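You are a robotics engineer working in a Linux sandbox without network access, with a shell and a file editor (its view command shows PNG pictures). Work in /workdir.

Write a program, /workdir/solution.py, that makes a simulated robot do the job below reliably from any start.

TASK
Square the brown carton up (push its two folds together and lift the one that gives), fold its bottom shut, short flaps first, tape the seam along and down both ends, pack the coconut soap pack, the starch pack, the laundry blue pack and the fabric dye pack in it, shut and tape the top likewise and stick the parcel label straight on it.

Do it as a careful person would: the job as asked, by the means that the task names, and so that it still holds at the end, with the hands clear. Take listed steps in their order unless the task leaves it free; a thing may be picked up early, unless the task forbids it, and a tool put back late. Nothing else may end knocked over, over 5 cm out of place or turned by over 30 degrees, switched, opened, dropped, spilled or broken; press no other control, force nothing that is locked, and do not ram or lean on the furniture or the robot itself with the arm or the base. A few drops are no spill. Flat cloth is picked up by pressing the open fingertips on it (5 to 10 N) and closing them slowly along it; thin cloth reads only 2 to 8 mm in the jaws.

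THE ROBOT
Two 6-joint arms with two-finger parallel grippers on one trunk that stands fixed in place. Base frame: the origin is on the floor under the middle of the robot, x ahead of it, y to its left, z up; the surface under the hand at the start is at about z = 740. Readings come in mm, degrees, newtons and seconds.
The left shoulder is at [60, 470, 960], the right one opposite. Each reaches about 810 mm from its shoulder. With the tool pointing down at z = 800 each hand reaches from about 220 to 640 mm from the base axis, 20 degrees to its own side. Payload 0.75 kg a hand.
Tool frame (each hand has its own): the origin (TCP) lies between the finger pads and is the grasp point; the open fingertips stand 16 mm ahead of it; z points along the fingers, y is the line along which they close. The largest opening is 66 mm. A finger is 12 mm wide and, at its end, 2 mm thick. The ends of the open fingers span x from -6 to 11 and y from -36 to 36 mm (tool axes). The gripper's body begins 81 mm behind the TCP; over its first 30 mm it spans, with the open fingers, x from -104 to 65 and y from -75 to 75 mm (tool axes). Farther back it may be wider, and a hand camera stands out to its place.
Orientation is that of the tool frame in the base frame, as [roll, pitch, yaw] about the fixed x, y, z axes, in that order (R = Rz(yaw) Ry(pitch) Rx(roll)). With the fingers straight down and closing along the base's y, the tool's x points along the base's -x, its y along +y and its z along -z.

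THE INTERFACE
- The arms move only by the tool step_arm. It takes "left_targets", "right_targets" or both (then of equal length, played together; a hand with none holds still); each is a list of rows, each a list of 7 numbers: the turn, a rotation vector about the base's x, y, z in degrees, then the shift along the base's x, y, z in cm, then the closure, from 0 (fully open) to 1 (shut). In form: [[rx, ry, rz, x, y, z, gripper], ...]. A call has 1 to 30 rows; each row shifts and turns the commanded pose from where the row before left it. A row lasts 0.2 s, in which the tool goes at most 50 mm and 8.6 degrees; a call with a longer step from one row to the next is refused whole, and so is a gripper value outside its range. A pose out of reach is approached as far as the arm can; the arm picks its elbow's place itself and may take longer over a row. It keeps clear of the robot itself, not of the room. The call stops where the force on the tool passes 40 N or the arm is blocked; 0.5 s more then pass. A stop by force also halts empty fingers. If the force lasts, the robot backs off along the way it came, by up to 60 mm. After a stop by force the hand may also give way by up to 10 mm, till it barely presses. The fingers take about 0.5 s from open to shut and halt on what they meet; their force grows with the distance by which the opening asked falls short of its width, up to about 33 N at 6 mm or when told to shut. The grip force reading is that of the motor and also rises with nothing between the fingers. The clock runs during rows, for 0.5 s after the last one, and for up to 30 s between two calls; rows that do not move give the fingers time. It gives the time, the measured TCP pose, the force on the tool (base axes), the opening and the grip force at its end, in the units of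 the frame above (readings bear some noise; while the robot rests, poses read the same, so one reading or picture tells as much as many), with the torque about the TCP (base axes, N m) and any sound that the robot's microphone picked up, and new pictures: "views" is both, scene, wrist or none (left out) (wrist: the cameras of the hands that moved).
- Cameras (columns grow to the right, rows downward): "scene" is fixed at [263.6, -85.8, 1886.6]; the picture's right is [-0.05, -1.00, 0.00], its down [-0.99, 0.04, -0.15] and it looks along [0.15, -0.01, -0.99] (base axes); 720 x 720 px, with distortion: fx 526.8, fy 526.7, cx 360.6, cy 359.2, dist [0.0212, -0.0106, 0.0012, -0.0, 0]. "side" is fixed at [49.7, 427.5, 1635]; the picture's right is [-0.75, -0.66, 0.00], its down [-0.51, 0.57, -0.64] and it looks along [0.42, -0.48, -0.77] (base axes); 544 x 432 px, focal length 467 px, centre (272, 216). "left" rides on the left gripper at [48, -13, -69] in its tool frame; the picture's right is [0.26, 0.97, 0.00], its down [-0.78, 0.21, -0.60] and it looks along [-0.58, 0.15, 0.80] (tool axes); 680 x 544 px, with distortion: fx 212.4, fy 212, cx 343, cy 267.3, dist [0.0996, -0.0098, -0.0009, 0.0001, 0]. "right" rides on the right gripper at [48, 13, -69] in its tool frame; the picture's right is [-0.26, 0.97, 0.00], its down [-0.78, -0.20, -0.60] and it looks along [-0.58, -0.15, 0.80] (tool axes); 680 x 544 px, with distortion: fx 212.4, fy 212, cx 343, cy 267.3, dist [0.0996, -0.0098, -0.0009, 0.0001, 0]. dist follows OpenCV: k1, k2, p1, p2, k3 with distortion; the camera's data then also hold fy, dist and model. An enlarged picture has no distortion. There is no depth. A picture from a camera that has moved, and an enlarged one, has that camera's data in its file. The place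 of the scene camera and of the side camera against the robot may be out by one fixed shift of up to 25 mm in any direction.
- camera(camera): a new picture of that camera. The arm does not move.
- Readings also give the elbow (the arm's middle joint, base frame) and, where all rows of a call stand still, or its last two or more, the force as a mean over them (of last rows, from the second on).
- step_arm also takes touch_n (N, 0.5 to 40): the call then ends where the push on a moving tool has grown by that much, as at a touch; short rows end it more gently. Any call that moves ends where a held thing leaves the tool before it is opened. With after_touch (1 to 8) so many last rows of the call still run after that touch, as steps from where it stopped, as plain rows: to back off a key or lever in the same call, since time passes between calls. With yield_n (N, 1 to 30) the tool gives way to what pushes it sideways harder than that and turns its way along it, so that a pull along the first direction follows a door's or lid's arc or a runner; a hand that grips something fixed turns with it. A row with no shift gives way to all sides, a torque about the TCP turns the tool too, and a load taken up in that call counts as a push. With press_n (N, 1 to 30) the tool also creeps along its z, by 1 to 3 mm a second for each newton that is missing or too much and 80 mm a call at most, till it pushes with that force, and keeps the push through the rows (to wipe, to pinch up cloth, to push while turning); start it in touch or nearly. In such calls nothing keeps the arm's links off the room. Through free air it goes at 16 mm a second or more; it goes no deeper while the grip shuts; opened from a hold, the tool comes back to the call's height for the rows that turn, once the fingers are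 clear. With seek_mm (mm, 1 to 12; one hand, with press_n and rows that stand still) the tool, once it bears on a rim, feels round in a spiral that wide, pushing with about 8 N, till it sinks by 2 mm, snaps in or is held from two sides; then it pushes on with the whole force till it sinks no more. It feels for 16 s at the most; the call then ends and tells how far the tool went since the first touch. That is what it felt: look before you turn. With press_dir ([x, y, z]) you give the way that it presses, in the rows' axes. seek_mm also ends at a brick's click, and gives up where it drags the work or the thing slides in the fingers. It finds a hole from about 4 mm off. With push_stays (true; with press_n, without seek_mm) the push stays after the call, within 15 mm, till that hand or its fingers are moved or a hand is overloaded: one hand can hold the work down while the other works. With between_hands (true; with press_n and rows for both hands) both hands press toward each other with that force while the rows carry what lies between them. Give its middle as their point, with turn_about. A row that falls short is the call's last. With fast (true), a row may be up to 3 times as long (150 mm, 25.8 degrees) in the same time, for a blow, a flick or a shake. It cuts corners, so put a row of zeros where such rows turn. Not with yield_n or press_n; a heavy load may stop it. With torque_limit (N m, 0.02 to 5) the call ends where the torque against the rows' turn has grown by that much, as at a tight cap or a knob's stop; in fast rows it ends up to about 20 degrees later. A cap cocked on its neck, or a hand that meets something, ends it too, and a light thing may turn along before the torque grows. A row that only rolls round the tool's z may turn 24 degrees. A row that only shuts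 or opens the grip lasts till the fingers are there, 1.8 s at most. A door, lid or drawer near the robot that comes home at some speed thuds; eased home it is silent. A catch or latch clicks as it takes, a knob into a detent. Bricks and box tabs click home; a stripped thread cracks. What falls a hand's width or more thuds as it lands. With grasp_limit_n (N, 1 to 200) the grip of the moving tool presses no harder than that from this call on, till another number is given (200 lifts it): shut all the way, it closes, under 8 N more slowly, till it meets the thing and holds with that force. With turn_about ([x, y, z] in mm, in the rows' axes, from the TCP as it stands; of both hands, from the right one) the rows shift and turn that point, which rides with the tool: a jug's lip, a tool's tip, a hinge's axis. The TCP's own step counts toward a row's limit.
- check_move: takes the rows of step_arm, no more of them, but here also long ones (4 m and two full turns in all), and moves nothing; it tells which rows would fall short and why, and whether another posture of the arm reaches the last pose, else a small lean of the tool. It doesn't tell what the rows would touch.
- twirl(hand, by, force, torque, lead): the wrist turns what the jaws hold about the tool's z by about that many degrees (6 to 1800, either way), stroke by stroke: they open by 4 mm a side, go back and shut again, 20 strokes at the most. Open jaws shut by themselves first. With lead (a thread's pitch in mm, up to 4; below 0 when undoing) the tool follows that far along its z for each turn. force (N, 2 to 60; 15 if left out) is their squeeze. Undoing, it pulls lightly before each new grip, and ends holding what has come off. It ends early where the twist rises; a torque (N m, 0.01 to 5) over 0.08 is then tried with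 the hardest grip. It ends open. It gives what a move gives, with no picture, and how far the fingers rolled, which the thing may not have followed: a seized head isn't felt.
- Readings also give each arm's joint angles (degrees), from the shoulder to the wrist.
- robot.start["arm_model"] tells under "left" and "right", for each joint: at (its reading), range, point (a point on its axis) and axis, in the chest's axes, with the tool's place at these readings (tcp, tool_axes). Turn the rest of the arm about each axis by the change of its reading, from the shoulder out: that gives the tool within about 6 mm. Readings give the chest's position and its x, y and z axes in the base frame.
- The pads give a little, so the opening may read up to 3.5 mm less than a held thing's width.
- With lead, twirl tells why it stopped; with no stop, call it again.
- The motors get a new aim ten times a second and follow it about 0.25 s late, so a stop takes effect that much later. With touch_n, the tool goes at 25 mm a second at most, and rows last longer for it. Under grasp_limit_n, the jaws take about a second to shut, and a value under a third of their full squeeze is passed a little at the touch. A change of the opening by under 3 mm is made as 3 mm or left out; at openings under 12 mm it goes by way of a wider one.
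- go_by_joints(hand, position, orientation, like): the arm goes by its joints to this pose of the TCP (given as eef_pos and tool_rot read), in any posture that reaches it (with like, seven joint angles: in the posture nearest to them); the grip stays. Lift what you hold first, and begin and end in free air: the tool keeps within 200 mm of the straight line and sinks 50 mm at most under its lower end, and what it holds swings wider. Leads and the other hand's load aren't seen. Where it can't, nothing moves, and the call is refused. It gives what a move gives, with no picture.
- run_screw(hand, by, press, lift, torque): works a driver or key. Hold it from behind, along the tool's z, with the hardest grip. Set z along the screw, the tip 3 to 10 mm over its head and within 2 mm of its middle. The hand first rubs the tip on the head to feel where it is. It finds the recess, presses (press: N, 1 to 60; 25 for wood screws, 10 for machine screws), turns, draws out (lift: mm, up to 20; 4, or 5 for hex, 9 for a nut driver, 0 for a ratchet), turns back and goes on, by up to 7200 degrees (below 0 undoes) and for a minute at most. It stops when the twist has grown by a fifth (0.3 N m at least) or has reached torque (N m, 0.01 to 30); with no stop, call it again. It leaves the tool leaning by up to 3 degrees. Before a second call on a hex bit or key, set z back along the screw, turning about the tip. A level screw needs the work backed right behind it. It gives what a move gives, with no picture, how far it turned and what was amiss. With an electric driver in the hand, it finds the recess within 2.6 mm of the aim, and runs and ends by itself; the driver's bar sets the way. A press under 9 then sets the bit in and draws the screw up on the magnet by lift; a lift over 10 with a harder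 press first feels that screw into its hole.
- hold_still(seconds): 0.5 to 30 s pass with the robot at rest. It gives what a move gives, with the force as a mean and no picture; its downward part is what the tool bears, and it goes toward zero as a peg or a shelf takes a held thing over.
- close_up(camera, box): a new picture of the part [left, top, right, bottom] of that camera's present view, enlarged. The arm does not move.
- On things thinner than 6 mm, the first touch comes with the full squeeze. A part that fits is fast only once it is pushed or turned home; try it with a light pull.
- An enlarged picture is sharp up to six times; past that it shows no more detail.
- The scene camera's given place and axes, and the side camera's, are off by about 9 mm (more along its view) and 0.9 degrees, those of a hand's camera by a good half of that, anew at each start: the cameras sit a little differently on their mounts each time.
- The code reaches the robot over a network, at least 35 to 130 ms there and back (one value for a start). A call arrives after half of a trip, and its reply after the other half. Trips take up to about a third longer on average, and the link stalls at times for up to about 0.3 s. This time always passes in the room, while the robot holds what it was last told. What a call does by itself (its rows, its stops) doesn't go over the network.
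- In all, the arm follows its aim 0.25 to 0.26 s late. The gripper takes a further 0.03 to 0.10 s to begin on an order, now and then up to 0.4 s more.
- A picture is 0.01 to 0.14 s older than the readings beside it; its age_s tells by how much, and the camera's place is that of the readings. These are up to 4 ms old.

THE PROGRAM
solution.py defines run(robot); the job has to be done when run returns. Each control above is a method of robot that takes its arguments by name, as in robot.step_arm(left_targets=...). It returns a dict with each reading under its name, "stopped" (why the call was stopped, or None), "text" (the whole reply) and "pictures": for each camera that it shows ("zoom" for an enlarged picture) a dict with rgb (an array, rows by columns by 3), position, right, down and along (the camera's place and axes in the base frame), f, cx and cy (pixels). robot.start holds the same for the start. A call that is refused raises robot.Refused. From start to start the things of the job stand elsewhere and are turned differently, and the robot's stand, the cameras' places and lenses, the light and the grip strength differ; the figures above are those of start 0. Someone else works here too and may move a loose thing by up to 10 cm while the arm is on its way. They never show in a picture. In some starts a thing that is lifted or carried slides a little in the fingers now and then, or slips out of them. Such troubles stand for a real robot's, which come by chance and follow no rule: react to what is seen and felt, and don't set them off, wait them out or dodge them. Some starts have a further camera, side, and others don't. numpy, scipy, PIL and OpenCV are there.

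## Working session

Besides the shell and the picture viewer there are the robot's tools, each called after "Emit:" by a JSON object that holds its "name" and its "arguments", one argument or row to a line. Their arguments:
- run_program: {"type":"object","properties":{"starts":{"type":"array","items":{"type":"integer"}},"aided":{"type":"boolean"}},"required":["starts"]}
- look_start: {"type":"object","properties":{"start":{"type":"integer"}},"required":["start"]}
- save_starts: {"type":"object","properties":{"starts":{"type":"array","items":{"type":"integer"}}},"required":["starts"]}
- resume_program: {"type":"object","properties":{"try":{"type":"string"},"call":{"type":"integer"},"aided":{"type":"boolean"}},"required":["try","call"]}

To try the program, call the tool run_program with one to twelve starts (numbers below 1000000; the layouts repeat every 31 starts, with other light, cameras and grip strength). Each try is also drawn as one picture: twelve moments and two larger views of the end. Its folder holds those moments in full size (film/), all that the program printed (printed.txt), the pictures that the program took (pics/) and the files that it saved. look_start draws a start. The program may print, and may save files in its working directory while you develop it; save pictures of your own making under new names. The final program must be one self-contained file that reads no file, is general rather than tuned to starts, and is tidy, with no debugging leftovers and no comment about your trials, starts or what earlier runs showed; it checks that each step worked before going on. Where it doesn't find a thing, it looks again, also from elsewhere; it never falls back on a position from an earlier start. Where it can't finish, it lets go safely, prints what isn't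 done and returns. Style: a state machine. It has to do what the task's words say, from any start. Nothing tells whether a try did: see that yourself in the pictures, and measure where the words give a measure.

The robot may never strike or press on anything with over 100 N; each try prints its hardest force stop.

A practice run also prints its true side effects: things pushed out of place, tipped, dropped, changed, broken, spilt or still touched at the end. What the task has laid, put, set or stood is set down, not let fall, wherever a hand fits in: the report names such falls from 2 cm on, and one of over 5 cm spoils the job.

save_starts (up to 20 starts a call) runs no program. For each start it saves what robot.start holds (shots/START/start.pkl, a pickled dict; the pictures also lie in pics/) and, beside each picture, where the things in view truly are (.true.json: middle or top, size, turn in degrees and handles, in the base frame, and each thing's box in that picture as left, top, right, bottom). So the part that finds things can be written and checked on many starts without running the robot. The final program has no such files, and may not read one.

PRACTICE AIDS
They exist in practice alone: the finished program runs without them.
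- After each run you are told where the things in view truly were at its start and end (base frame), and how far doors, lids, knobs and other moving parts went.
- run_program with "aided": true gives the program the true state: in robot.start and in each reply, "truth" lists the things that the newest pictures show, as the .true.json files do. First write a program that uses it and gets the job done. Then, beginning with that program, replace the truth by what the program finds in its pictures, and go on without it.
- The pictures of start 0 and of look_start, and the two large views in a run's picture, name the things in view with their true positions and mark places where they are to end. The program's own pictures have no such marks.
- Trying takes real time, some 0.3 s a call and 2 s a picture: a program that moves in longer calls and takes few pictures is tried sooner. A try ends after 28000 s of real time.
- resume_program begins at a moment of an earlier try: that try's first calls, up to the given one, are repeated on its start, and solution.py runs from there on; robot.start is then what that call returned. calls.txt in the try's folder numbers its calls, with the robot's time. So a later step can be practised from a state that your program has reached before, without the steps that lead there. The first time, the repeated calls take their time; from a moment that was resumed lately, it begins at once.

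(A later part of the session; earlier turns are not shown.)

Emit:
{"name": "run_program", "arguments": {
  "starts": [40,50,51,56,57,39,54,55,58,59,60,61],
  "aided": true
}}

```text
start 40: the program ran to its end; ended at 956 s after 483 calls; force stops 0; side effects: none; picture: runs/065_start40/film.png
truly, at the start (base frame, mm): brown carton middle [430.0, 148.0, 742.0], turned -87.0 degrees; coconut soap pack middle [533.0, 516.0, 762.0], turned -90.0 degrees; brown carton inside top [385.0, 146.0, 818.0], turned -87.0 degrees; starch pack middle [445.0, 515.0, 761.0], turned -90.0 degrees; laundry blue pack middle [534.0, 388.0, 759.0], turned -90.0 degrees; fabric dye pack middle [446.0, 387.0, 758.0], turned -90.0 degrees; parcel label middle [411.0, -402.0, 815.0], turned -83.0 degrees; brown carton back bottom flap middle [350.0, -6.0, 751.0], turned to 0.0 degrees (shut 90.0, open 0.0); brown carton back wall middle [438.0, -1.0, 751.0], turned to 178.0 degrees (shut 90.0, open 0.0); brown carton front bottom flap middle [341.0, 143.0, 742.0], turned to 0.0 degrees (shut 90.0, open 0.0); brown carton left bottom flap middle [343.0, 179.0, 748.0], turned to 0.0 degrees (shut 90.0, open 0.0); brown carton left wall middle [428.0, 184.0, 748.0], turned to 2.0 degrees (shut 90.0, open 0.0); brown carton back top flap middle [527.0, 4.0, 751.0], turned to 0.0 degrees (shut 90.0, open 0.0); blue tape gun middle [426.0, -199.0, 769.0], turned -4.0 degrees; brown carton front top flap middle [519.0, 154.0, 742.0], turned to 0.0 degrees (shut 90.0, open 0.0); brown carton left top flap middle [513.0, 188.0, 748.0], turned to 0.0 degrees (shut 90.0, open 0.0)
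truly, at the end (base frame, mm): brown carton middle [338.0, -75.0, 792.0], turned 148.0 degrees; coconut soap pack middle [404.0, -68.0, 765.0], turned -30.0 degrees; brown carton inside top [379.0, -11.0, 748.0], turned 148.0 degrees; starch pack middle [440.0, -11.0, 764.0], turned -30.0 degrees; laundry blue pack middle [321.0, -12.0, 762.0], turned -34.0 degrees; fabric dye pack middle [357.0, 44.0, 761.0], turned -32.0 degrees; parcel label middle [386.0, 17.0, 845.0], turned -120.0 degrees; label feeder middle [437.0, -399.0, 777.0], turned -83.0 degrees; blue tape gun middle [429.0, -225.0, 769.0], turned -3.0 degrees; brown carton front top flap middle [358.0, -43.0, 843.0], turned to 90.4 degrees (shut 90.0, open 0.0); brown carton right top flap middle [317.0, 28.0, 839.0], turned to 90.9 degrees (shut 90.0, open 0.0); brown carton back top flap middle [400.0, 22.0, 843.0], turned to 90.4 degrees (shut 90.0, open 0.0); brown carton left top flap middle [442.0, -50.0, 839.0], turned to 90.7 degrees (shut 90.0, open 0.0); brown carton back wall middle [421.0, 54.0, 792.0], turned to 89.8 degrees (shut 90.0, open 0.0); brown carton right wall middle [285.0, 49.0, 792.0], turned to 90.2 degrees (shut 90.0, open 0.0); brown carton left wall middle [474.0, -70.0, 792.0], turned to 90.2 degrees (shut 90.0, open 0.0)
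truly, parts that move: brown carton back bottom flap turns from 90 (shut) to 0 (open) degrees: 0 at the start, -7 to 91 on the way, 90 at the end; brown carton back wall turns from 90 (shut) to 0 (open) degrees: 178 at the start, 45 to 178 on the way, 89.8 at the end; brown carton front bottom flap turns from 90 (shut) to 0 (open) degrees: 0 at the start, -1.9 to 90.9 on the way, 90 at the end; brown carton left bottom flap turns from 90 (shut) to 0 (open) degrees: 0 at the start, 0 to 163.6 on the way, 89.7 at the end; brown carton left wall turns from 90 (shut) to 0 (open) degrees: 2 at the start, 2 to 135 on the way, 90.2 at the end; brown carton back top flap turns from 90 (shut) to 0 (open) degrees: 0 at the start, -78.4 to 90.9 on the way, 90.4 at the end; brown carton front top flap turns from 90 (shut) to 0 (open) degrees: 0 at the start, -64.1 to 90.9 on the way, 90.4 at the end; brown carton left top flap turns from 90 (shut) to 0 (open) degrees: 0 at the start, 0 to 136.8 on the way, 90.7 at the end

start 50: the program ran to its end; ended at 949 s after 462 calls; force stops 0; side effects: none; picture: runs/065_start50/film.png
truly, at the start (base frame, mm): brown carton middle [427.0, -65.0, 742.0], turned -98.0 degrees; coconut soap pack middle [559.0, 328.0, 762.0], turned -69.0 degrees; brown carton inside top [382.0, -59.0, 818.0], turned -98.0 degrees; starch pack middle [477.0, 296.0, 761.0], turned -69.0 degrees; laundry blue pack middle [605.0, 208.0, 759.0], turned -69.0 degrees; fabric dye pack middle [523.0, 176.0, 758.0], turned -69.0 degrees; parcel label middle [484.0, -558.0, 815.0], turned -89.0 degrees; brown carton front bottom flap middle [339.0, -52.0, 742.0], turned to 0.0 degrees (shut 90.0, open 0.0); brown carton back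 bottom flap middle [317.0, -200.0, 751.0], turned to 0.0 degrees (shut 90.0, open 0.0); brown carton left bottom flap middle [348.0, -18.0, 748.0], turned to 0.0 degrees (shut 90.0, open 0.0); brown carton back wall middle [405.0, -213.0, 751.0], turned to 178.0 degrees (shut 90.0, open 0.0); brown carton left wall middle [432.0, -30.0, 748.0], turned to 2.0 degrees (shut 90.0, open 0.0); brown carton right bottom flap middle [316.0, -236.0, 744.0], turned to -0.0 degrees (shut 90.0, open 0.0); brown carton right wall middle [400.0, -248.0, 744.0], turned to 2.0 degrees (shut 90.0, open 0.0); brown carton front top flap middle [514.0, -78.0, 742.0], turned to 0.0 degrees (shut 90.0, open 0.0); brown carton back top flap middle [493.0, -226.0, 751.0], turned to 0.0 degrees (shut 90.0, open 0.0)
truly, at the end (base frame, mm): brown carton middle [343.0, -94.0, 792.0], turned 153.0 degrees; coconut soap pack middle [411.0, -85.0, 765.0], turned -26.0 degrees; brown carton inside top [377.0, -26.0, 748.0], turned 153.0 degrees; starch pack middle [441.0, -20.0, 764.0], turned -26.0 degrees; laundry blue pack middle [326.0, -33.0, 762.0], turned 155.0 degrees; fabric dye pack middle [351.0, 27.0, 761.0], turned -25.0 degrees; parcel label middle [392.0, 2.0, 845.0], turned -116.0 degrees; blue tape gun middle [439.0, -410.0, 769.0], turned -7.0 degrees; label feeder middle [510.0, -558.0, 777.0], turned -90.0 degrees; brown carton front top flap middle [360.0, -60.0, 843.0], turned to 90.3 degrees (shut 90.0, open 0.0); brown carton back top flap middle [396.0, 8.0, 843.0], turned to 90.3 degrees (shut 90.0, open 0.0); brown carton left top flap middle [444.0, -59.0, 839.0], turned to 90.0 degrees (shut 90.0, open 0.0); brown carton right top flap middle [312.0, 7.0, 839.0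], turned to 90.0 degrees (shut 90.0, open 0.0); brown carton back wall middle [413.0, 42.0, 792.0], turned to 89.5 degrees (shut 90.0, open 0.0); goods tray middle [541.0, 252.0, 745.0], turned -159.0 degrees; brown carton left wall middle [478.0, -76.0, 792.0], turned to 90.5 degrees (shut 90.0, open 0.0)
truly, parts that move: brown carton front bottom flap turns from 90 (shut) to 0 (open) degrees: 0 at the start, -1.5 to 90.6 on the way, 90 at the end; brown carton back bottom flap turns from 90 (shut) to 0 (open) degrees: 0 at the start, -7.3 to 90.8 on the way, 90 at the end; brown carton left bottom flap turns from 90 (shut) to 0 (open) degrees: 0 at the start, 0 to 163.5 on the way, 89.7 at the end; brown carton back wall turns from 90 (shut) to 0 (open) degrees: 178 at the start, 45 to 178 on the way, 89.5 at the end; brown carton left wall turns from 90 (shut) to 0 (open) degrees: 2 at the start, 2 to 135 on the way, 90.5 at the end; brown carton right bottom flap turns from 90 (shut) to 0 (open) degrees: -0 at the start, -0 to 156.4 on the way, 89.7 at the end; brown carton right wall turns from 90 (shut) to 0 (open) degrees: 2 at the start, 2 to 135 on the way, 90.5 at the end; brown carton front top flap turns from 90 (shut) to 0 (open) degrees: 0 at the start, -64.9 to 90.6 on the way, 90.3 at the end

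start 51: the program ran to its end; ended at 1046 s after 532 calls; force stops 1, the hardest at 40 N; side effects: none; picture: runs/065_start51/film.png
truly, at the start (base frame, mm): brown carton middle [425.0, 113.0, 742.0], turned -79.0 degrees; coconut soap pack middle [602.0, 461.0, 762.0], turned -113.0 degrees; brown carton inside top [381.0, 105.0, 818.0], turned -79.0 degrees; starch pack middle [521.0, 495.0, 761.0], turned -113.0 degrees; laundry blue pack middle [553.0, 343.0, 759.0], turned -113.0 degrees; fabric dye pack middle [472.0, 377.0, 758.0], turned -113.0 degrees; parcel label middle [427.0, -404.0, 815.0], turned -76.0 degrees; brown carton back bottom flap middle [366.0, -51.0, 751.0], turned to 0.0 degrees (shut 90.0, open 0.0); brown carton left wall middle [419.0, 147.0, 748.0], turned to 2.0 degrees (shut 90.0, open 0.0); brown carton left bottom flap middle [335.0, 132.0, 748.0], turned to 0.0 degrees (shut 90.0, open 0.0); goods tray middle [537.0, 419.0, 745.0], turned 157.0 degrees; brown carton left top flap middle [502.0, 163.0, 748.0], turned to 0.0 degrees (shut 90.0, open 0.0); brown carton front bottom flap middle [338.0, 96.0, 742.0], turned to 0.0 degrees (shut 90.0, open 0.0); brown carton back wall middle [453.0, -34.0, 751.0], turned to 178.0 degrees (shut 90.0, open 0.0); brown carton front top flap middle [513.0, 130.0, 742.0], turned to 0.0 degrees (shut 90.0, open 0.0); blue tape gun middle [446.0, -202.0, 769.0], turned -6.0 degrees
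truly, at the end (base frame, mm): brown carton middle [330.0, -73.0, 792.0], turned 148.0 degrees; coconut soap pack middle [391.0, -67.0, 765.0], turned 151.0 degrees; brown carton inside top [371.0, -8.0, 748.0], turned 148.0 degrees; starch pack middle [425.0, -2.0, 764.0], turned 150.0 degrees; laundry blue pack middle [306.0, -3.0, 762.0], turned 148.0 degrees; fabric dye pack middle [342.0, 55.0, 761.0], turned 148.0 degrees; parcel label middle [381.0, 20.0, 845.0], turned -122.0 degrees; label feeder middle [452.0, -397.0, 777.0], turned -76.0 degrees; blue tape gun middle [453.0, -210.0, 769.0], turned -5.0 degrees; brown carton front top flap middle [351.0, -41.0, 843.0], turned to 90.4 degrees (shut 90.0, open 0.0); brown carton back top flap middle [392.0, 25.0, 843.0], turned to 90.4 degrees (shut 90.0, open 0.0); brown carton right top flap middle [309.0, 31.0, 838.0], turned to 91.1 degrees (shut 90.0, open 0.0); brown carton left top flap middle [434.0, -47.0, 839.0], turned to 90.9 degrees (shut 90.0, open 0.0); brown carton back wall middle [412.0, 57.0, 792.0], turned to 89.8 degrees (shut 90.0, open 0.0); brown carton left wall middle [466.0, -67.0, 792.0], turned to 90.2 degrees (shut 90.0, open 0.0); brown carton right wall middle [277.0, 51.0, 792.0], turned to 90.2 degrees (shut 90.0, open 0.0)
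truly, parts that move: brown carton back bottom flap turns from 90 (shut) to 0 (open) degrees: 0 at the start, -6.8 to 90.8 on the way, 90 at the end; brown carton left wall turns from 90 (shut) to 0 (open) degrees: 2 at the start, 2 to 135 on the way, 90.2 at the end; brown carton left bottom flap turns from 90 (shut) to 0 (open) degrees: 0 at the start, 0 to 154.1 on the way, 89.7 at the end; brown carton left top flap turns from 90 (shut) to 0 (open) degrees: 0 at the start, 0 to 136.7 on the way, 90.9 at the end; brown carton front bottom flap turns from 90 (shut) to 0 (open) degrees: 0 at the start, -1.5 to 90.7 on the way, 90 at the end; brown carton back wall turns from 90 (shut) to 0 (open) degrees: 178 at the start, 45 to 178 on the way, 89.8 at the end; brown carton front top flap turns from 90 (shut) to 0 (open) degrees: 0 at the start, -65.3 to 90.7 on the way, 90.4 at the end; brown carton back top flap turns from 90 (shut) to 0 (open) degrees: 0 at the start, -76.6 to 90.7 on the way, 90.4 at the end
square: stopped in row 4 (left hand): the force on the tool passed its limit at 40 N (the readings are from after the stop); the commanded pose is now the measured one.
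fetch_pack: the fabric dye pack is not in the fingers.

start 56: the program ran to its end; ended at 267 s after 144 calls; force stops 3, the hardest at 40 N; side effects: tape gun was pushed out of place; picture: runs/065_start56/film.png
truly, at the start (base frame, mm): brown carton middle [395.0, 128.0, 742.0], turned -65.0 degrees; coconut soap pack middle [601.0, 435.0, 762.0], turned -170.0 degrees; brown carton inside top [355.0, 109.0, 818.0], turned -65.0 degrees; starch pack middle [585.0, 521.0, 761.0], turned -170.0 degrees; laundry blue pack middle [475.0, 412.0, 759.0], turned -170.0 degrees; fabric dye pack middle [459.0, 499.0, 758.0], turned -170.0 degrees; parcel label middle [415.0, -413.0, 815.0], turned -104.0 degrees; brown carton back bottom flap middle [377.0, -46.0, 751.0], turned to 0.0 degrees (shut 90.0, open 0.0); brown carton front bottom flap middle [314.0, 90.0, 742.0], turned to 0.0 degrees (shut 90.0, open 0.0); brown carton left bottom flap middle [303.0, 124.0, 748.0], turned to 0.0 degrees (shut 90.0, open 0.0); brown carton back wall middle [458.0, -9.0, 751.0], turned to 178.0 degrees (shut 90.0, open 0.0); brown carton left wall middle [380.0, 159.0, 748.0], turned to 2.0 degrees (shut 90.0, open 0.0); blue tape gun middle [450.0, -186.0, 769.0], turned 0.0 degrees; brown carton back top flap middle [539.0, 29.0, 751.0], turned to 0.0 degrees (shut 90.0, open 0.0); brown carton left top flap middle [457.0, 195.0, 748.0], turned to 0.0 degrees (shut 90.0, open 0.0); brown carton front top flap middle [476.0, 165.0, 742.0], turned to 0.0 degrees (shut 90.0, open 0.0)
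truly, at the end (base frame, mm): brown carton middle [402.0, 130.0, 742.0], turned -66.0 degrees; coconut soap pack middle [601.0, 435.0, 762.0], turned -170.0 degrees; brown carton inside top [361.0, 112.0, 818.0], turned -66.0 degrees; starch pack middle [585.0, 521.0, 761.0], turned -170.0 degrees; laundry blue pack middle [475.0, 412.0, 759.0], turned -170.0 degrees; fabric dye pack middle [459.0, 499.0, 758.0], turned -170.0 degrees; parcel label middle [415.0, -413.0, 815.0], turned -104.0 degrees; label feeder middle [440.0, -419.0, 777.0], turned -104.0 degrees; blue tape gun middle [449.0, -261.0, 769.0], turned 1.0 degrees; brown carton left top flap middle [465.0, 197.0, 748.0], turned to 0.0 degrees (shut 90.0, open 0.0); brown carton left wall middle [388.0, 162.0, 748.0], turned to 2.0 degrees (shut 90.0, open 0.0); brown carton front top flap middle [483.0, 166.0, 742.0], turned to 0.0 degrees (shut 90.0, open 0.0); brown carton left bottom flap middle [310.0, 127.0, 748.0], turned to 0.0 degrees (shut 90.0, open 0.0); brown carton front bottom flap middle [321.0, 94.0, 742.0], turned to 0.0 degrees (shut 90.0, open 0.0); goods tray middle [530.0, 467.0, 745.0], turned 100.0 degrees
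truly, parts that move: brown carton back bottom flap turns from 90 (shut) to 0 (open) degrees: 0 at the start, 0 to 0 on the way, 0 at the end; brown carton front bottom flap turns from 90 (shut) to 0 (open) degrees: 0 at the start, 0 to 0 on the way, 0 at the end; brown carton left bottom flap turns from 90 (shut) to 0 (open) degrees: 0 at the start, 0 to 0 on the way, 0 at the end; brown carton back wall turns from 90 (shut) to 0 (open) degrees: 178 at the start, 178 to 178 on the way, 178 at the end; brown carton left wall turns from 90 (shut) to 0 (open) degrees: 2 at the start, 2 to 2 on the way, 2 at the end; brown carton back top flap turns from 90 (shut) to 0 (open) degrees: 0 at the start, 0 to 0 on the way, 0 at the end; brown carton left top flap turns from 90 (shut) to 0 (open) degrees: 0 at the start, 0 to 0 on the way, 0 at the end; brown carton front top flap turns from 90 (shut) to 0 (open) degrees: 0 at the start, 0 to 0 on the way, 0 at the end
square: stopped in row 5 (left hand): the force on the tool passed its limit at 40 N (the readings are from after the stop); the commanded pose is now the measured one.
square: stopped in row 5 (left hand): the force on the tool passed its limit at 40 N (the readings are from after the stop); the commanded pose is now the measured one.
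square: a pose was out of reach.
square: stopped in row 5 (left hand): the force on the tool passed its limit at 40 N (the readings are from after the stop); the commanded pose is now the measured one.
While letting go: a pose was out of reach.

start 57: the program ran to its end; ended at 970 s after 484 calls; force stops 0; side effects: none; picture: runs/065_start57/film.png
truly, at the start (base frame, mm): brown carton middle [446.0, -10.0, 742.0], turned -90.0 degrees; coconut soap pack middle [421.0, 349.0, 762.0], turned -62.0 degrees; brown carton inside top [401.0, -10.0, 818.0], turned -90.0 degrees; starch pack middle [344.0, 308.0, 761.0], turned -62.0 degrees; laundry blue pack middle [481.0, 236.0, 759.0], turned -62.0 degrees; fabric dye pack middle [404.0, 195.0, 758.0], turned -62.0 degrees; parcel label middle [401.0, -514.0, 815.0], turned -98.0 degrees; brown carton back bottom flap middle [357.0, -160.0, 751.0], turned to 0.0 degrees (shut 90.0, open 0.0); brown carton front bottom flap middle [357.0, -10.0, 742.0], turned to 0.0 degrees (shut 90.0, open 0.0); brown carton left bottom flap middle [361.0, 25.0, 748.0], turned to 0.0 degrees (shut 90.0, open 0.0); goods tray middle [413.0, 272.0, 745.0], turned -152.0 degrees; brown carton back wall middle [446.0, -160.0, 751.0], turned to 178.0 degrees (shut 90.0, open 0.0); brown carton left wall middle [446.0, 25.0, 748.0], turned to 2.0 degrees (shut 90.0, open 0.0); brown carton left top flap middle [531.0, 25.0, 748.0], turned to 0.0 degrees (shut 90.0, open 0.0); brown carton back top flap middle [535.0, -160.0, 751.0], turned to 0.0 degrees (shut 90.0, open 0.0); brown carton front top flap middle [535.0, -10.0, 742.0], turned to 0.0 degrees (shut 90.0, open 0.0)
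truly, at the end (base frame, mm): brown carton middle [333.0, -85.0, 792.0], turned 153.0 degrees; coconut soap pack middle [405.0, -78.0, 765.0], turned -22.0 degrees; brown carton inside top [369.0, -17.0, 748.0], turned 153.0 degrees; starch pack middle [432.0, -13.0, 764.0], turned -26.0 degrees; laundry blue pack middle [313.0, -22.0, 762.0], turned -27.0 degrees; fabric dye pack middle [343.0, 34.0, 761.0], turned 152.0 degrees; parcel label middle [380.0, 14.0, 845.0], turned -116.0 degrees; label feeder middle [427.0, -518.0, 777.0], turned -98.0 degrees; blue tape gun middle [445.0, -350.0, 769.0], turned 4.0 degrees; goods tray middle [413.0, 272.0, 745.0], turned -152.0 degrees; brown carton front top flap middle [351.0, -51.0, 843.0], turned to 90.3 degrees (shut 90.0, open 0.0); brown carton back top flap middle [388.0, 17.0, 843.0], turned to 90.3 degrees (shut 90.0, open 0.0); brown carton right top flap middle [304.0, 16.0, 839.0], turned to 90.0 degrees (shut 90.0, open 0.0); brown carton left top flap middle [435.0, -51.0, 839.0], turned to 90.0 degrees (shut 90.0, open 0.0); brown carton back wall middle [405.0, 50.0, 792.0], turned to 89.6 degrees (shut 90.0, open 0.0); brown carton right wall middle [270.0, 34.0, 792.0], turned to 90.4 degrees (shut 90.0, open 0.0)
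truly, parts that move: brown carton back bottom flap turns from 90 (shut) to 0 (open) degrees: 0 at the start, -7.9 to 90.8 on the way, 90 at the end; brown carton front bottom flap turns from 90 (shut) to 0 (open) degrees: 0 at the start, -1.5 to 90.6 on the way, 90 at the end; brown carton left bottom flap turns from 90 (shut) to 0 (open) degrees: 0 at the start, 0 to 163.6 on the way, 89.7 at the end; brown carton back wall turns from 90 (shut) to 0 (open) degrees: 178 at the start, 45 to 178 on the way, 89.6 at the end; brown carton left wall turns from 90 (shut) to 0 (open) degrees: 2 at the start, 2 to 135 on the way, 90.4 at the end; brown carton left top flap turns from 90 (shut) to 0 (open) degrees: 0 at the start, 0 to 136.8 on the way, 90 at the end; brown carton back top flap turns from 90 (shut) to 0 (open) degrees: 0 at the start, -76.5 to 90.6 on the way, 90.3 at the end; brown carton front top flap turns from 90 (shut) to 0 (open) degrees: 0 at the start, -65.8 to 90.7 on the way, 90.3 at the end

start 39: the program ran to its end; ended at 1294 s after 629 calls; force stops 0; side effects: none; picture: runs/065_start39/film.png
truly, at the start (base frame, mm): brown carton middle [421.0, 91.0, 742.0], turned -83.0 degrees; coconut soap pack middle [595.0, 307.0, 762.0], turned -170.0 degrees; brown carton inside top [377.0, 86.0, 818.0], turned -83.0 degrees; starch pack middle [580.0, 393.0, 761.0], turned -170.0 degrees; laundry blue pack middle [469.0, 285.0, 759.0], turned -170.0 degrees; fabric dye pack middle [454.0, 371.0, 758.0], turned -170.0 degrees; parcel label middle [378.0, -420.0, 815.0], turned -84.0 degrees; goods tray middle [524.0, 339.0, 745.0], turned 100.0 degrees; brown carton back bottom flap middle [350.0, -68.0, 751.0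], turned to 0.0 degrees (shut 90.0, open 0.0); brown carton back wall middle [439.0, -58.0, 751.0], turned to 178.0 degrees (shut 90.0, open 0.0); brown carton front bottom flap middle [333.0, 81.0, 742.0], turned to 0.0 degrees (shut 90.0, open 0.0); brown carton left wall middle [417.0, 126.0, 748.0], turned to 2.0 degrees (shut 90.0, open 0.0); brown carton left bottom flap middle [333.0, 116.0, 748.0], turned to 0.0 degrees (shut 90.0, open 0.0); brown carton left top flap middle [502.0, 135.0, 748.0], turned to 0.0 degrees (shut 90.0, open 0.0); blue tape gun middle [424.0, -241.0, 769.0], turned 3.0 degrees; brown carton back top flap middle [527.0, -48.0, 751.0], turned to 0.0 degrees (shut 90.0, open 0.0)
truly, at the end (base frame, mm): brown carton middle [341.0, -99.0, 792.0], turned 152.0 degrees; coconut soap pack middle [408.0, -86.0, 765.0], turned 154.0 degrees; brown carton inside top [377.0, -31.0, 748.0], turned 152.0 degrees; starch pack middle [442.0, -28.0, 764.0], turned 154.0 degrees; laundry blue pack middle [324.0, -39.0, 762.0], turned 153.0 degrees; fabric dye pack middle [352.0, 24.0, 761.0], turned 153.0 degrees; parcel label middle [378.0, -420.0, 815.0], turned -84.0 degrees; label feeder middle [403.0, -417.0, 777.0], turned -84.0 degrees; blue tape gun middle [431.0, -247.0, 769.0], turned 2.0 degrees; brown carton front top flap middle [359.0, -65.0, 843.0], turned to 90.2 degrees (shut 90.0, open 0.0); brown carton left top flap middle [443.0, -65.0, 839.0], turned to 90.0 degrees (shut 90.0, open 0.0); brown carton back top flap middle [396.0, 2.0, 843.0], turned to 90.3 degrees (shut 90.0, open 0.0); brown carton left wall middle [477.0, -83.0, 792.0], turned to 90.5 degrees (shut 90.0, open 0.0); brown carton right top flap middle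 [312.0, 2.0, 839.0], turned to 90.0 degrees (shut 90.0, open 0.0); goods tray middle [524.0, 339.0, 745.0], turned 100.0 degrees; brown carton back wall middle [414.0, 36.0, 792.0], turned to 89.5 degrees (shut 90.0, open 0.0)
truly, parts that move: brown carton back bottom flap turns from 90 (shut) to 0 (open) degrees: 0 at the start, -6.9 to 90.8 on the way, 90 at the end; brown carton back wall turns from 90 (shut) to 0 (open) degrees: 178 at the start, 45 to 178 on the way, 89.5 at the end; brown carton front bottom flap turns from 90 (shut) to 0 (open) degrees: 0 at the start, -1.5 to 90.5 on the way, 90 at the end; brown carton left wall turns from 90 (shut) to 0 (open) degrees: 2 at the start, 2 to 135 on the way, 90.5 at the end; brown carton left bottom flap turns from 90 (shut) to 0 (open) degrees: 0 at the start, 0 to 165.2 on the way, 89.7 at the end; brown carton left top flap turns from 90 (shut) to 0 (open) degrees: 0 at the start, 0 to 136.7 on the way, 90 at the end; brown carton back top flap turns from 90 (shut) to 0 (open) degrees: 0 at the start, -75.3 to 90.5 on the way, 90.3 at the end; brown carton front top flap turns from 90 (shut) to 0 (open) degrees: 0 at the start, -63.3 to 90.5 on the way, 90.2 at the end
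clear_seam: the tape was not laid and cut in one piece.
clear_seam: the tape was not laid and cut in one piece.
clear_seam: the tape was not laid and cut in one piece.
clear_seam: the tape was not laid and cut in one piece.

start 54: the program ran to its end; ended at 945 s after 481 calls; force stops 0; side effects: none; picture: runs/065_start54/film.png
truly, at the start (base frame, mm): brown carton middle [425.0, 93.0, 742.0], turned -76.0 degrees; coconut soap pack middle [617.0, 305.0, 762.0], turned 167.0 degrees; brown carton inside top [382.0, 82.0, 818.0], turned -76.0 degrees; starch pack middle [636.0, 391.0, 761.0], turned 167.0 degrees; laundry blue pack middle [492.0, 333.0, 759.0], turned 167.0 degrees; fabric dye pack middle [511.0, 419.0, 758.0], turned 167.0 degrees; parcel label middle [485.0, -436.0, 815.0], turned -87.0 degrees; brown carton front bottom flap middle [339.0, 71.0, 742.0], turned to 0.0 degrees (shut 90.0, open 0.0); brown carton back bottom flap middle [376.0, -74.0, 751.0], turned to 0.0 degrees (shut 90.0, open 0.0); brown carton left bottom flap middle [334.0, 106.0, 748.0], turned to 0.0 degrees (shut 90.0, open 0.0); goods tray middle [564.0, 362.0, 745.0], turned 77.0 degrees; brown carton left top flap middle [499.0, 148.0, 748.0], turned to 0.0 degrees (shut 90.0, open 0.0); brown carton left wall middle [416.0, 127.0, 748.0], turned to 2.0 degrees (shut 90.0, open 0.0); brown carton back wall middle [462.0, -52.0, 751.0], turned to 178.0 degrees (shut 90.0, open 0.0); brown carton front top flap middle [511.0, 115.0, 742.0], turned to 0.0 degrees (shut 90.0, open 0.0); brown carton back top flap middle [548.0, -30.0, 751.0], turned to 0.0 degrees (shut 90.0, open 0.0)
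truly, at the end (base frame, mm): brown carton middle [339.0, -85.0, 792.0], turned 153.0 degrees; coconut soap pack middle [405.0, -72.0, 765.0], turned 156.0 degrees; brown carton inside top [374.0, -16.0, 748.0], turned 153.0 degrees; starch pack middle [435.0, -11.0, 764.0], turned 154.0 degrees; laundry blue pack middle [316.0, -19.0, 762.0], turned 153.0 degrees; fabric dye pack middle [347.0, 39.0, 761.0], turned 153.0 degrees; parcel label middle [388.0, 11.0, 845.0], turned -117.0 degrees; label feeder middle [511.0, -434.0, 777.0], turned -87.0 degrees; blue tape gun middle [438.0, -242.0, 769.0], turned 3.0 degrees; brown carton front top flap middle [357.0, -51.0, 843.0], turned to 90.3 degrees (shut 90.0, open 0.0); brown carton left top flap middle [441.0, -50.0, 839.0], turned to 90.0 degrees (shut 90.0, open 0.0); brown carton back top flap middle [393.0, 18.0, 843.0], turned to 90.3 degrees (shut 90.0, open 0.0); brown carton right top flap middle [309.0, 17.0, 839.0], turned to 90.0 degrees (shut 90.0, open 0.0); brown carton back wall middle [410.0, 52.0, 792.0], turned to 89.6 degrees (shut 90.0, open 0.0); brown carton left wall middle [474.0, -67.0, 792.0], turned to 90.4 degrees (shut 90.0, open 0.0); goods tray middle [564.0, 362.0, 745.0], turned 77.0 degrees
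truly, parts that move: brown carton front bottom flap turns from 90 (shut) to 0 (open) degrees: 0 at the start, -1.5 to 90.7 on the way, 90 at the end; brown carton back bottom flap turns from 90 (shut) to 0 (open) degrees: 0 at the start, -7.3 to 90.9 on the way, 90 at the end; brown carton left bottom flap turns from 90 (shut) to 0 (open) degrees: 0 at the start, 0 to 163.4 on the way, 89.7 at the end; brown carton left top flap turns from 90 (shut) to 0 (open) degrees: 0 at the start, 0 to 136.7 on the way, 90 at the end; brown carton left wall turns from 90 (shut) to 0 (open) degrees: 2 at the start, 2 to 135 on the way, 90.4 at the end; brown carton back wall turns from 90 (shut) to 0 (open) degrees: 178 at the start, 45 to 178 on the way, 89.6 at the end; brown carton front top flap turns from 90 (shut) to 0 (open) degrees: 0 at the start, -63 to 90.6 on the way, 90.3 at the end; brown carton back top flap turns from 90 (shut) to 0 (open) degrees: 0 at the start, -76.3 to 90.6 on the way, 90.3 at the end

start 55: the program ran to its end; ended at 407 s after 168 calls; force stops 0; side effects: none; picture: runs/065_start55/film.png
truly, at the start (base frame, mm): brown carton middle [390.0, -56.0, 742.0], turned -103.0 degrees; coconut soap pack middle [550.0, 316.0, 762.0], turned -35.0 degrees; brown carton inside top [346.0, -47.0, 818.0], turned -103.0 degrees; starch pack middle [499.0, 244.0, 761.0], turned -35.0 degrees; laundry blue pack middle [655.0, 242.0, 759.0], turned -35.0 degrees; fabric dye pack middle [604.0, 170.0, 758.0], turned -35.0 degrees; parcel label middle [397.0, -621.0, 815.0], turned -67.0 degrees; orange t-shirt middle [404.0, 584.0, 776.0], its own corners (two of the hem, then the upper outer ends) [[325.0, 580.0,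 745.0], [397.0, 588.0, 745.0], [453.0, 486.0, 745.0], [349.0, 661.0, 745.0]], the middle of its top edge [488.0, 561.0, 749.0], 20% lying open; white wash basket middle [401.0, 575.0, 780.0], turned -90.0 degrees; brown carton back bottom flap middle [270.0, -183.0, 751.0], turned to 0.0 degrees (shut 90.0, open 0.0); brown carton back wall middle [357.0, -203.0, 751.0], turned to 178.0 degrees (shut 90.0, open 0.0); brown carton back top flap middle [444.0, -222.0, 751.0], turned to 0.0 degrees (shut 90.0, open 0.0); brown carton front bottom flap middle [303.0, -37.0, 742.0], turned to 0.0 degrees (shut 90.0, open 0.0); brown carton left bottom flap middle [314.0, -4.0, 748.0], turned to 0.0 degrees (shut 90.0, open 0.0); brown carton left wall middle [397.0, -22.0, 748.0], turned to 2.0 degrees (shut 90.0, open 0.0); brown carton front top flap middle [476.0, -76.0, 742.0], turned to 0.0 degrees (shut 90.0, open 0.0)
truly, at the end (base frame, mm): brown carton middle [390.0, -56.0, 742.0], turned -103.0 degrees; coconut soap pack middle [550.0, 316.0, 762.0], turned -35.0 degrees; brown carton inside top [346.0, -47.0, 818.0], turned -103.0 degrees; starch pack middle [499.0, 244.0, 761.0], turned -35.0 degrees; laundry blue pack middle [655.0, 242.0, 759.0], turned -35.0 degrees; fabric dye pack middle [604.0, 170.0, 758.0], turned -35.0 degrees; parcel label middle [397.0, -621.0, 815.0], turned -67.0 degrees; blue tape gun middle [455.0, -390.0, 769.0], turned 7.0 degrees; label feeder middle [421.0, -610.0, 777.0], turned -67.0 degrees; brown carton right top flap middle [432.0, -255.0, 744.0], turned to -0.0 degrees (shut 90.0, open 0.0); brown carton right wall middle [349.0, -237.0, 744.0], turned to 2.0 degrees (shut 90.0, open 0.0); brown carton back top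 flap middle [444.0, -222.0, 751.0], turned to 0.0 degrees (shut 90.0, open 0.0); brown carton back wall middle [357.0, -203.0, 751.0], turned to 178.0 degrees (shut 90.0, open 0.0); brown carton right bottom flap middle [267.0, -218.0, 744.0], turned to -0.0 degrees (shut 90.0, open 0.0); brown carton back bottom flap middle [270.0, -183.0, 751.0], turned to 0.0 degrees (shut 90.0, open 0.0); goods tray middle [577.0, 243.0, 745.0], turned -125.0 degrees
truly, parts that move: brown carton back bottom flap turns from 90 (shut) to 0 (open) degrees: 0 at the start, 0 to 0 on the way, 0 at the end; brown carton back wall turns from 90 (shut) to 0 (open) degrees: 178 at the start, 178 to 178 on the way, 178 at the end; brown carton back top flap turns from 90 (shut) to 0 (open) degrees: 0 at the start, 0 to 0 on the way, 0 at the end; brown carton front bottom flap turns from 90 (shut) to 0 (open) degrees: 0 at the start, 0 to 0 on the way, 0 at the end; brown carton left bottom flap turns from 90 (shut) to 0 (open) degrees: 0 at the start, 0 to 0 on the way, 0 at the end; brown carton left wall turns from 90 (shut) to 0 (open) degrees: 2 at the start, 2 to 2 on the way, 2 at the end; brown carton front top flap turns from 90 (shut) to 0 (open) degrees: 0 at the start, 0 to 0 on the way, 0 at the end; brown carton left top flap turns from 90 (shut) to 0 (open) degrees: 0 at the start, 0 to 0 on the way, 0 at the end
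calibrate: the cameras did not see enough of the carton.
calibrate: the cameras did not see enough of the carton.
calibrate: the cameras did not see enough of the carton.
calibrate: the cameras did not see enough of the carton.

start 58: the program ran to its end; ended at 934 s after 465 calls; force stops 0; side effects: none; picture: runs/065_start58/film.png
truly, at the start (base frame, mm): brown carton middle [496.0, 90.0, 742.0], turned -90.0 degrees; coconut soap pack middle [463.0, 314.0, 762.0], turned 77.0 degrees; brown carton inside top [451.0, 90.0, 818.0], turned -90.0 degrees; starch pack middle [548.0, 294.0, 761.0], turned 77.0 degrees; laundry blue pack middle [491.0, 438.0, 759.0], turned 77.0 degrees; fabric dye pack middle [577.0, 419.0, 758.0], turned 77.0 degrees; parcel label middle [470.0, -422.0, 815.0], turned -90.0 degrees; brown carton back bottom flap middle [407.0, -60.0, 751.0], turned to 0.0 degrees (shut 90.0, open 0.0); brown carton back wall middle [496.0, -60.0, 751.0], turned to 178.0 degrees (shut 90.0, open 0.0); brown carton front bottom flap middle [407.0, 90.0, 742.0], turned to 0.0 degrees (shut 90.0, open 0.0); brown carton left bottom flap middle [411.0, 125.0, 748.0], turned to 0.0 degrees (shut 90.0, open 0.0); brown carton left wall middle [496.0, 125.0, 748.0], turned to 2.0 degrees (shut 90.0, open 0.0); brown carton back top flap middle [585.0, -60.0, 751.0], turned to 0.0 degrees (shut 90.0, open 0.0); blue tape gun middle [501.0, -264.0, 769.0], turned 0.0 degrees; brown carton front top flap middle [585.0, 90.0, 742.0], turned to 0.0 degrees (shut 90.0, open 0.0); brown carton left top flap middle [581.0, 125.0, 748.0], turned to 0.0 degrees (shut 90.0, open 0.0)
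truly, at the end (base frame, mm): brown carton middle [324.0, -84.0, 792.0], turned 150.0 degrees; coconut soap pack middle [386.0, -77.0, 765.0], turned -28.0 degrees; brown carton inside top [362.0, -17.0, 748.0], turned 150.0 degrees; starch pack middle [421.0, -12.0, 764.0], turned -28.0 degrees; laundry blue pack middle [297.0, -18.0, 762.0], turned -33.0 degrees; fabric dye pack middle [333.0, 41.0, 761.0], turned -30.0 degrees; parcel label middle [375.0, 6.0, 845.0], turned -121.0 degrees; label feeder middle [496.0, -422.0, 777.0], turned -90.0 degrees; blue tape gun middle [506.0, -265.0, 769.0], turned 0.0 degrees; brown carton front top flap middle [343.0, -50.0, 843.0], turned to 90.3 degrees (shut 90.0, open 0.0); brown carton back top flap middle [382.0, 16.0, 843.0], turned to 90.3 degrees (shut 90.0, open 0.0); brown carton right top flap middle [298.0, 19.0, 839.0], turned to 90.1 degrees (shut 90.0, open 0.0); brown carton left top flap middle [427.0, -53.0, 839.0], turned to 90.0 degrees (shut 90.0, open 0.0); brown carton back wall middle [401.0, 50.0, 792.0], turned to 89.8 degrees (shut 90.0, open 0.0); goods tray middle [520.0, 366.0, 745.0], turned -13.0 degrees; brown carton left wall middle [460.0, -72.0, 792.0], turned to 90.2 degrees (shut 90.0, open 0.0)
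truly, parts that move: brown carton back bottom flap turns from 90 (shut) to 0 (open) degrees: 0 at the start, -6.3 to 90.9 on the way, 90 at the end; brown carton back wall turns from 90 (shut) to 0 (open) degrees: 178 at the start, 45 to 178 on the way, 89.8 at the end; brown carton front bottom flap turns from 90 (shut) to 0 (open) degrees: 0 at the start, -2.3 to 90.8 on the way, 90 at the end; brown carton left bottom flap turns from 90 (shut) to 0 (open) degrees: 0 at the start, 0 to 158.7 on the way, 89.7 at the end; brown carton left wall turns from 90 (shut) to 0 (open) degrees: 2 at the start, 2 to 103.7 on the way, 90.2 at the end; brown carton back top flap turns from 90 (shut) to 0 (open) degrees: 0 at the start, -74.7 to 90.6 on the way, 90.3 at the end; brown carton front top flap turns from 90 (shut) to 0 (open) degrees: 0 at the start, -64.6 to 90.6 on the way, 90.3 at the end; brown carton left top flap turns from 90 (shut) to 0 (open) degrees: 0 at the start, 0 to 136.7 on the way, 90 at the end

start 59: the program ran to its end; ended at 948 s after 462 calls; force stops 0; side effects: none; picture: runs/065_start59/film.png
truly, at the start (base frame, mm): brown carton middle [436.0, 78.0, 742.0], turned -101.0 degrees; coconut soap pack middle [565.0, 369.0, 762.0], turned -178.0 degrees; brown carton inside top [393.0, 86.0, 818.0], turned -101.0 degrees; starch pack middle [562.0, 457.0, 761.0], turned -178.0 degrees; laundry blue pack middle [437.0, 364.0, 759.0], turned -178.0 degrees; fabric dye pack middle [434.0, 451.0, 758.0], turned -178.0 degrees; parcel label middle [406.0, -469.0, 815.0], turned -73.0 degrees; brown carton back bottom flap middle [320.0, -52.0, 751.0], turned to 0.0 degrees (shut 90.0, open 0.0); brown carton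 back wall middle [407.0, -70.0, 751.0], turned to 178.0 degrees (shut 90.0, open 0.0); brown carton front bottom flap middle [349.0, 95.0, 742.0], turned to 0.0 degrees (shut 90.0, open 0.0); brown carton back top flap middle [495.0, -87.0, 751.0], turned to 0.0 degrees (shut 90.0, open 0.0); brown carton left bottom flap middle [360.0, 128.0, 748.0], turned to 0.0 degrees (shut 90.0, open 0.0); brown carton left wall middle [443.0, 112.0, 748.0], turned to 2.0 degrees (shut 90.0, open 0.0); goods tray middle [499.0, 410.0, 745.0], turned 92.0 degrees; brown carton front top flap middle [523.0, 60.0, 742.0], turned to 0.0 degrees (shut 90.0, open 0.0); brown carton left top flap middle [526.0, 96.0, 748.0], turned to 0.0 degrees (shut 90.0, open 0.0)
truly, at the end (base frame, mm): brown carton middle [325.0, -85.0, 792.0], turned 152.0 degrees; coconut soap pack middle [390.0, -72.0, 765.0], turned 153.0 degrees; brown carton inside top [360.0, -17.0, 748.0], turned 152.0 degrees; starch pack middle [422.0, -9.0, 764.0], turned 153.0 degrees; laundry blue pack middle [306.0, -19.0, 762.0], turned 153.0 degrees; fabric dye pack middle [336.0, 37.0, 761.0], turned 154.0 degrees; parcel label middle [374.0, 8.0, 845.0], turned -117.0 degrees; label feeder middle [431.0, -462.0, 777.0], turned -73.0 degrees; blue tape gun middle [503.0, -277.0, 769.0], turned 11.0 degrees; brown carton front top flap middle [342.0, -51.0, 843.0], turned to 90.3 degrees (shut 90.0, open 0.0); brown carton back top flap middle [380.0, 17.0, 843.0], turned to 90.3 degrees (shut 90.0, open 0.0); brown carton right top flap middle [296.0, 17.0, 839.0], turned to 90.0 degrees (shut 90.0, open 0.0); brown carton left top flap middle [427.0, -51.0, 839.0], turned to 90.0 degrees (shut 90.0, open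 0.0); brown carton back wall middle [398.0, 51.0, 792.0], turned to 89.5 degrees (shut 90.0, open 0.0); goods tray middle [500.0, 410.0, 745.0], turned 92.0 degrees; brown carton left wall middle [460.0, -69.0, 792.0], turned to 90.5 degrees (shut 90.0, open 0.0)
truly, parts that move: brown carton back bottom flap turns from 90 (shut) to 0 (open) degrees: 0 at the start, -7.1 to 90.6 on the way, 90 at the end; brown carton back wall turns from 90 (shut) to 0 (open) degrees: 178 at the start, 45.4 to 178 on the way, 89.5 at the end; brown carton front bottom flap turns from 90 (shut) to 0 (open) degrees: 0 at the start, -1.5 to 90.5 on the way, 90 at the end; brown carton back top flap turns from 90 (shut) to 0 (open) degrees: 0 at the start, -75.9 to 90.6 on the way, 90.3 at the end; brown carton left bottom flap turns from 90 (shut) to 0 (open) degrees: 0 at the start, 0 to 155.2 on the way, 89.7 at the end; brown carton left wall turns from 90 (shut) to 0 (open) degrees: 2 at the start, 2 to 134.6 on the way, 90.5 at the end; brown carton front top flap turns from 90 (shut) to 0 (open) degrees: 0 at the start, -65.5 to 90.6 on the way, 90.3 at the end; brown carton left top flap turns from 90 (shut) to 0 (open) degrees: 0 at the start, 0 to 136.8 on the way, 90 at the end

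start 60: the program ran to its end; ended at 1020 s after 513 calls; force stops 0; side effects: none; picture: runs/065_start60/film.png
truly, at the start (base frame, mm): brown carton middle [446.0, 40.0, 742.0], turned -90.0 degrees; coconut soap pack middle [442.0, 435.0, 762.0], turned -10.0 degrees; brown carton inside top [401.0, 40.0, 818.0], turned -90.0 degrees; starch pack middle [426.0, 348.0, 761.0], turned -10.0 degrees; laundry blue pack middle [568.0, 412.0, 759.0], turned -10.0 degrees; fabric dye pack middle [552.0, 325.0, 758.0], turned -10.0 degrees; parcel label middle [420.0, -472.0, 815.0], turned -90.0 degrees; brown carton back bottom flap middle [357.0, -110.0, 751.0], turned to 0.0 degrees (shut 90.0, open 0.0); brown carton back wall middle [446.0, -110.0, 751.0], turned to 178.0 degrees (shut 90.0, open 0.0); brown carton front bottom flap middle [357.0, 40.0, 742.0], turned to 0.0 degrees (shut 90.0, open 0.0); brown carton left bottom flap middle [361.0, 75.0, 748.0], turned to 0.0 degrees (shut 90.0, open 0.0); brown carton left wall middle [446.0, 75.0, 748.0], turned to 2.0 degrees (shut 90.0, open 0.0); brown carton back top flap middle [535.0, -110.0, 751.0], turned to 0.0 degrees (shut 90.0, open 0.0); brown carton front top flap middle [535.0, 40.0, 742.0], turned to 0.0 degrees (shut 90.0, open 0.0); brown carton left top flap middle [531.0, 75.0, 748.0], turned to 0.0 degrees (shut 90.0, open 0.0); blue tape gun middle [451.0, -315.0, 769.0], turned 0.0 degrees
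truly, at the end (base frame, mm): brown carton middle [327.0, -76.0, 792.0], turned 145.0 degrees; coconut soap pack middle [394.0, -75.0, 765.0], turned -29.0 degrees; brown carton inside top [371.0, -13.0, 748.0], turned 145.0 degrees; starch pack middle [432.0, -15.0, 764.0], turned -38.0 degrees; laundry blue pack middle [316.0, -9.0, 762.0], turned -35.0 degrees; fabric dye pack middle [351.0, 46.0, 761.0], turned -33.0 degrees; parcel label middle [385.0, 13.0, 845.0], turned -127.0 degrees; label feeder middle [446.0, -472.0, 777.0], turned -90.0 degrees; blue tape gun middle [463.0, -312.0, 769.0], turned -2.0 degrees; brown carton right top flap middle [310.0, 29.0, 839.0], turned to 90.0 degrees (shut 90.0, open 0.0); brown carton back top flap middle [393.0, 19.0, 843.0], turned to 90.3 degrees (shut 90.0, open 0.0); brown carton front top flap middle [349.0, -45.0, 843.0], turned to 90.3 degrees (shut 90.0, open 0.0); brown carton left top flap middle [432.0, -55.0, 839.0], turned to 90.0 degrees (shut 90.0, open 0.0); goods tray middle [497.0, 380.0, 745.0], turned -100.0 degrees; brown carton back wall middle [415.0, 50.0, 792.0], turned to 89.9 degrees (shut 90.0, open 0.0); brown carton right wall middle [279.0, 51.0, 792.0], turned to 90.1 degrees (shut 90.0, open 0.0)
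truly, parts that move: brown carton back bottom flap turns from 90 (shut) to 0 (open) degrees: 0 at the start, -7.1 to 90.7 on the way, 90 at the end; brown carton back wall turns from 90 (shut) to 0 (open) degrees: 178 at the start, 46.5 to 178 on the way, 89.9 at the end; brown carton front bottom flap turns from 90 (shut) to 0 (open) degrees: 0 at the start, -1.5 to 90.6 on the way, 90 at the end; brown carton left bottom flap turns from 90 (shut) to 0 (open) degrees: 0 at the start, 0 to 156.3 on the way, 89.7 at the end; brown carton left wall turns from 90 (shut) to 0 (open) degrees: 2 at the start, 2 to 133.5 on the way, 90.1 at the end; brown carton back top flap turns from 90 (shut) to 0 (open) degrees: 0 at the start, -77 to 90.8 on the way, 90.3 at the end; brown carton front top flap turns from 90 (shut) to 0 (open) degrees: 0 at the start, -66.9 to 90.8 on the way, 90.3 at the end; brown carton left top flap turns from 90 (shut) to 0 (open) degrees: 0 at the start, 0 to 136.8 on the way, 90 at the end
fetch_gun: stopped in row 3 (right hand): the held thing left the tool; the commanded pose is now the measured one.
fetch_pack: stopped in row 5 (left hand): the held thing left the tool; the commanded pose is now the measured one.

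start 61: the program ran to its end; ended at 936 s after 471 calls; force stops 0; side effects: none; picture: runs/065_start61/film.png
truly, at the start (base frame, mm): brown carton middle [472.0, 40.0, 742.0], turned -88.0 degrees; coconut soap pack middle [578.0, 283.0, 762.0], turned 142.0 degrees; brown carton inside top [427.0, 39.0, 818.0], turned -88.0 degrees; starch pack middle [632.0, 353.0, 761.0], turned 142.0 degrees; laundry blue pack middle [477.0, 362.0, 759.0], turned 142.0 degrees; fabric dye pack middle [531.0, 431.0, 758.0], turned 142.0 degrees; parcel label middle [445.0, -459.0, 815.0], turned -103.0 degrees; brown carton back bottom flap middle [388.0, -113.0, 751.0], turned to 0.0 degrees (shut 90.0, open 0.0); brown carton front bottom flap middle [383.0, 37.0, 742.0], turned to 0.0 degrees (shut 90.0, open 0.0); brown carton left bottom flap middle [385.0, 72.0, 748.0], turned to 0.0 degrees (shut 90.0, open 0.0); brown carton back wall middle [477.0, -110.0, 751.0], turned to 178.0 degrees (shut 90.0, open 0.0); brown carton left wall middle [470.0, 75.0, 748.0], turned to 2.0 degrees (shut 90.0, open 0.0); goods tray middle [555.0, 357.0, 745.0], turned 52.0 degrees; brown carton back top flap middle [565.0, -107.0, 751.0], turned to 0.0 degrees (shut 90.0, open 0.0); brown carton front top flap middle [560.0, 43.0, 742.0], turned to 0.0 degrees (shut 90.0, open 0.0); brown carton left top flap middle [555.0, 78.0, 748.0], turned to 0.0 degrees (shut 90.0, open 0.0)
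truly, at the end (base frame, mm): brown carton middle [341.0, -85.0, 792.0], turned 149.0 degrees; coconut soap pack middle [410.0, -84.0, 765.0], turned 150.0 degrees; brown carton inside top [381.0, -19.0, 748.0], turned 149.0 degrees; starch pack middle [445.0, -20.0, 764.0], turned 147.0 degrees; laundry blue pack middle [324.0, -20.0, 762.0], turned 147.0 degrees; fabric dye pack middle [360.0, 34.0, 761.0], turned 147.0 degrees; parcel label middle [400.0, 5.0, 845.0], turned 58.0 degrees; label feeder middle [471.0, -465.0, 777.0], turned -103.0 degrees; blue tape gun middle [528.0, -292.0, 769.0], turned -6.0 degrees; brown carton front top flap middle [360.0, -52.0, 843.0], turned to 90.3 degrees (shut 90.0, open 0.0); brown carton left top flap middle [444.0, -57.0, 839.0], turned to 90.0 degrees (shut 90.0, open 0.0); brown carton right top flap middle [318.0, 19.0, 839.0], turned to 90.0 degrees (shut 90.0, open 0.0); brown carton back top flap middle [401.0, 14.0, 843.0], turned to 90.3 degrees (shut 90.0, open 0.0); brown carton left wall middle [476.0, -77.0, 792.0], turned to 90.3 degrees (shut 90.0, open 0.0); brown carton back wall middle [421.0, 46.0, 792.0], turned to 89.7 degrees (shut 90.0, open 0.0); brown carton right wall middle [285.0, 39.0, 792.0], turned to 90.3 degrees (shut 90.0, open 0.0)
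truly, parts that move: brown carton back bottom flap turns from 90 (shut) to 0 (open) degrees: 0 at the start, -8.1 to 91.2 on the way, 90 at the end; brown carton front bottom flap turns from 90 (shut) to 0 (open) degrees: 0 at the start, -1.5 to 91 on the way, 90 at the end; brown carton left bottom flap turns from 90 (shut) to 0 (open) degrees: 0 at the start, 0 to 164.6 on the way, 89.7 at the end; brown carton back wall turns from 90 (shut) to 0 (open) degrees: 178 at the start, 45 to 178 on the way, 89.7 at the end; brown carton left wall turns from 90 (shut) to 0 (open) degrees: 2 at the start, 2 to 135 on the way, 90.3 at the end; brown carton back top flap turns from 90 (shut) to 0 (open) degrees: 0 at the start, -78.6 to 90.7 on the way, 90.3 at the end; brown carton front top flap turns from 90 (shut) to 0 (open) degrees: 0 at the start, -68.2 to 90.6 on the way, 90.3 at the end; brown carton left top flap turns from 90 (shut) to 0 (open) degrees: 0 at the start, 0 to 136.7 on the way, 90 at the end
```

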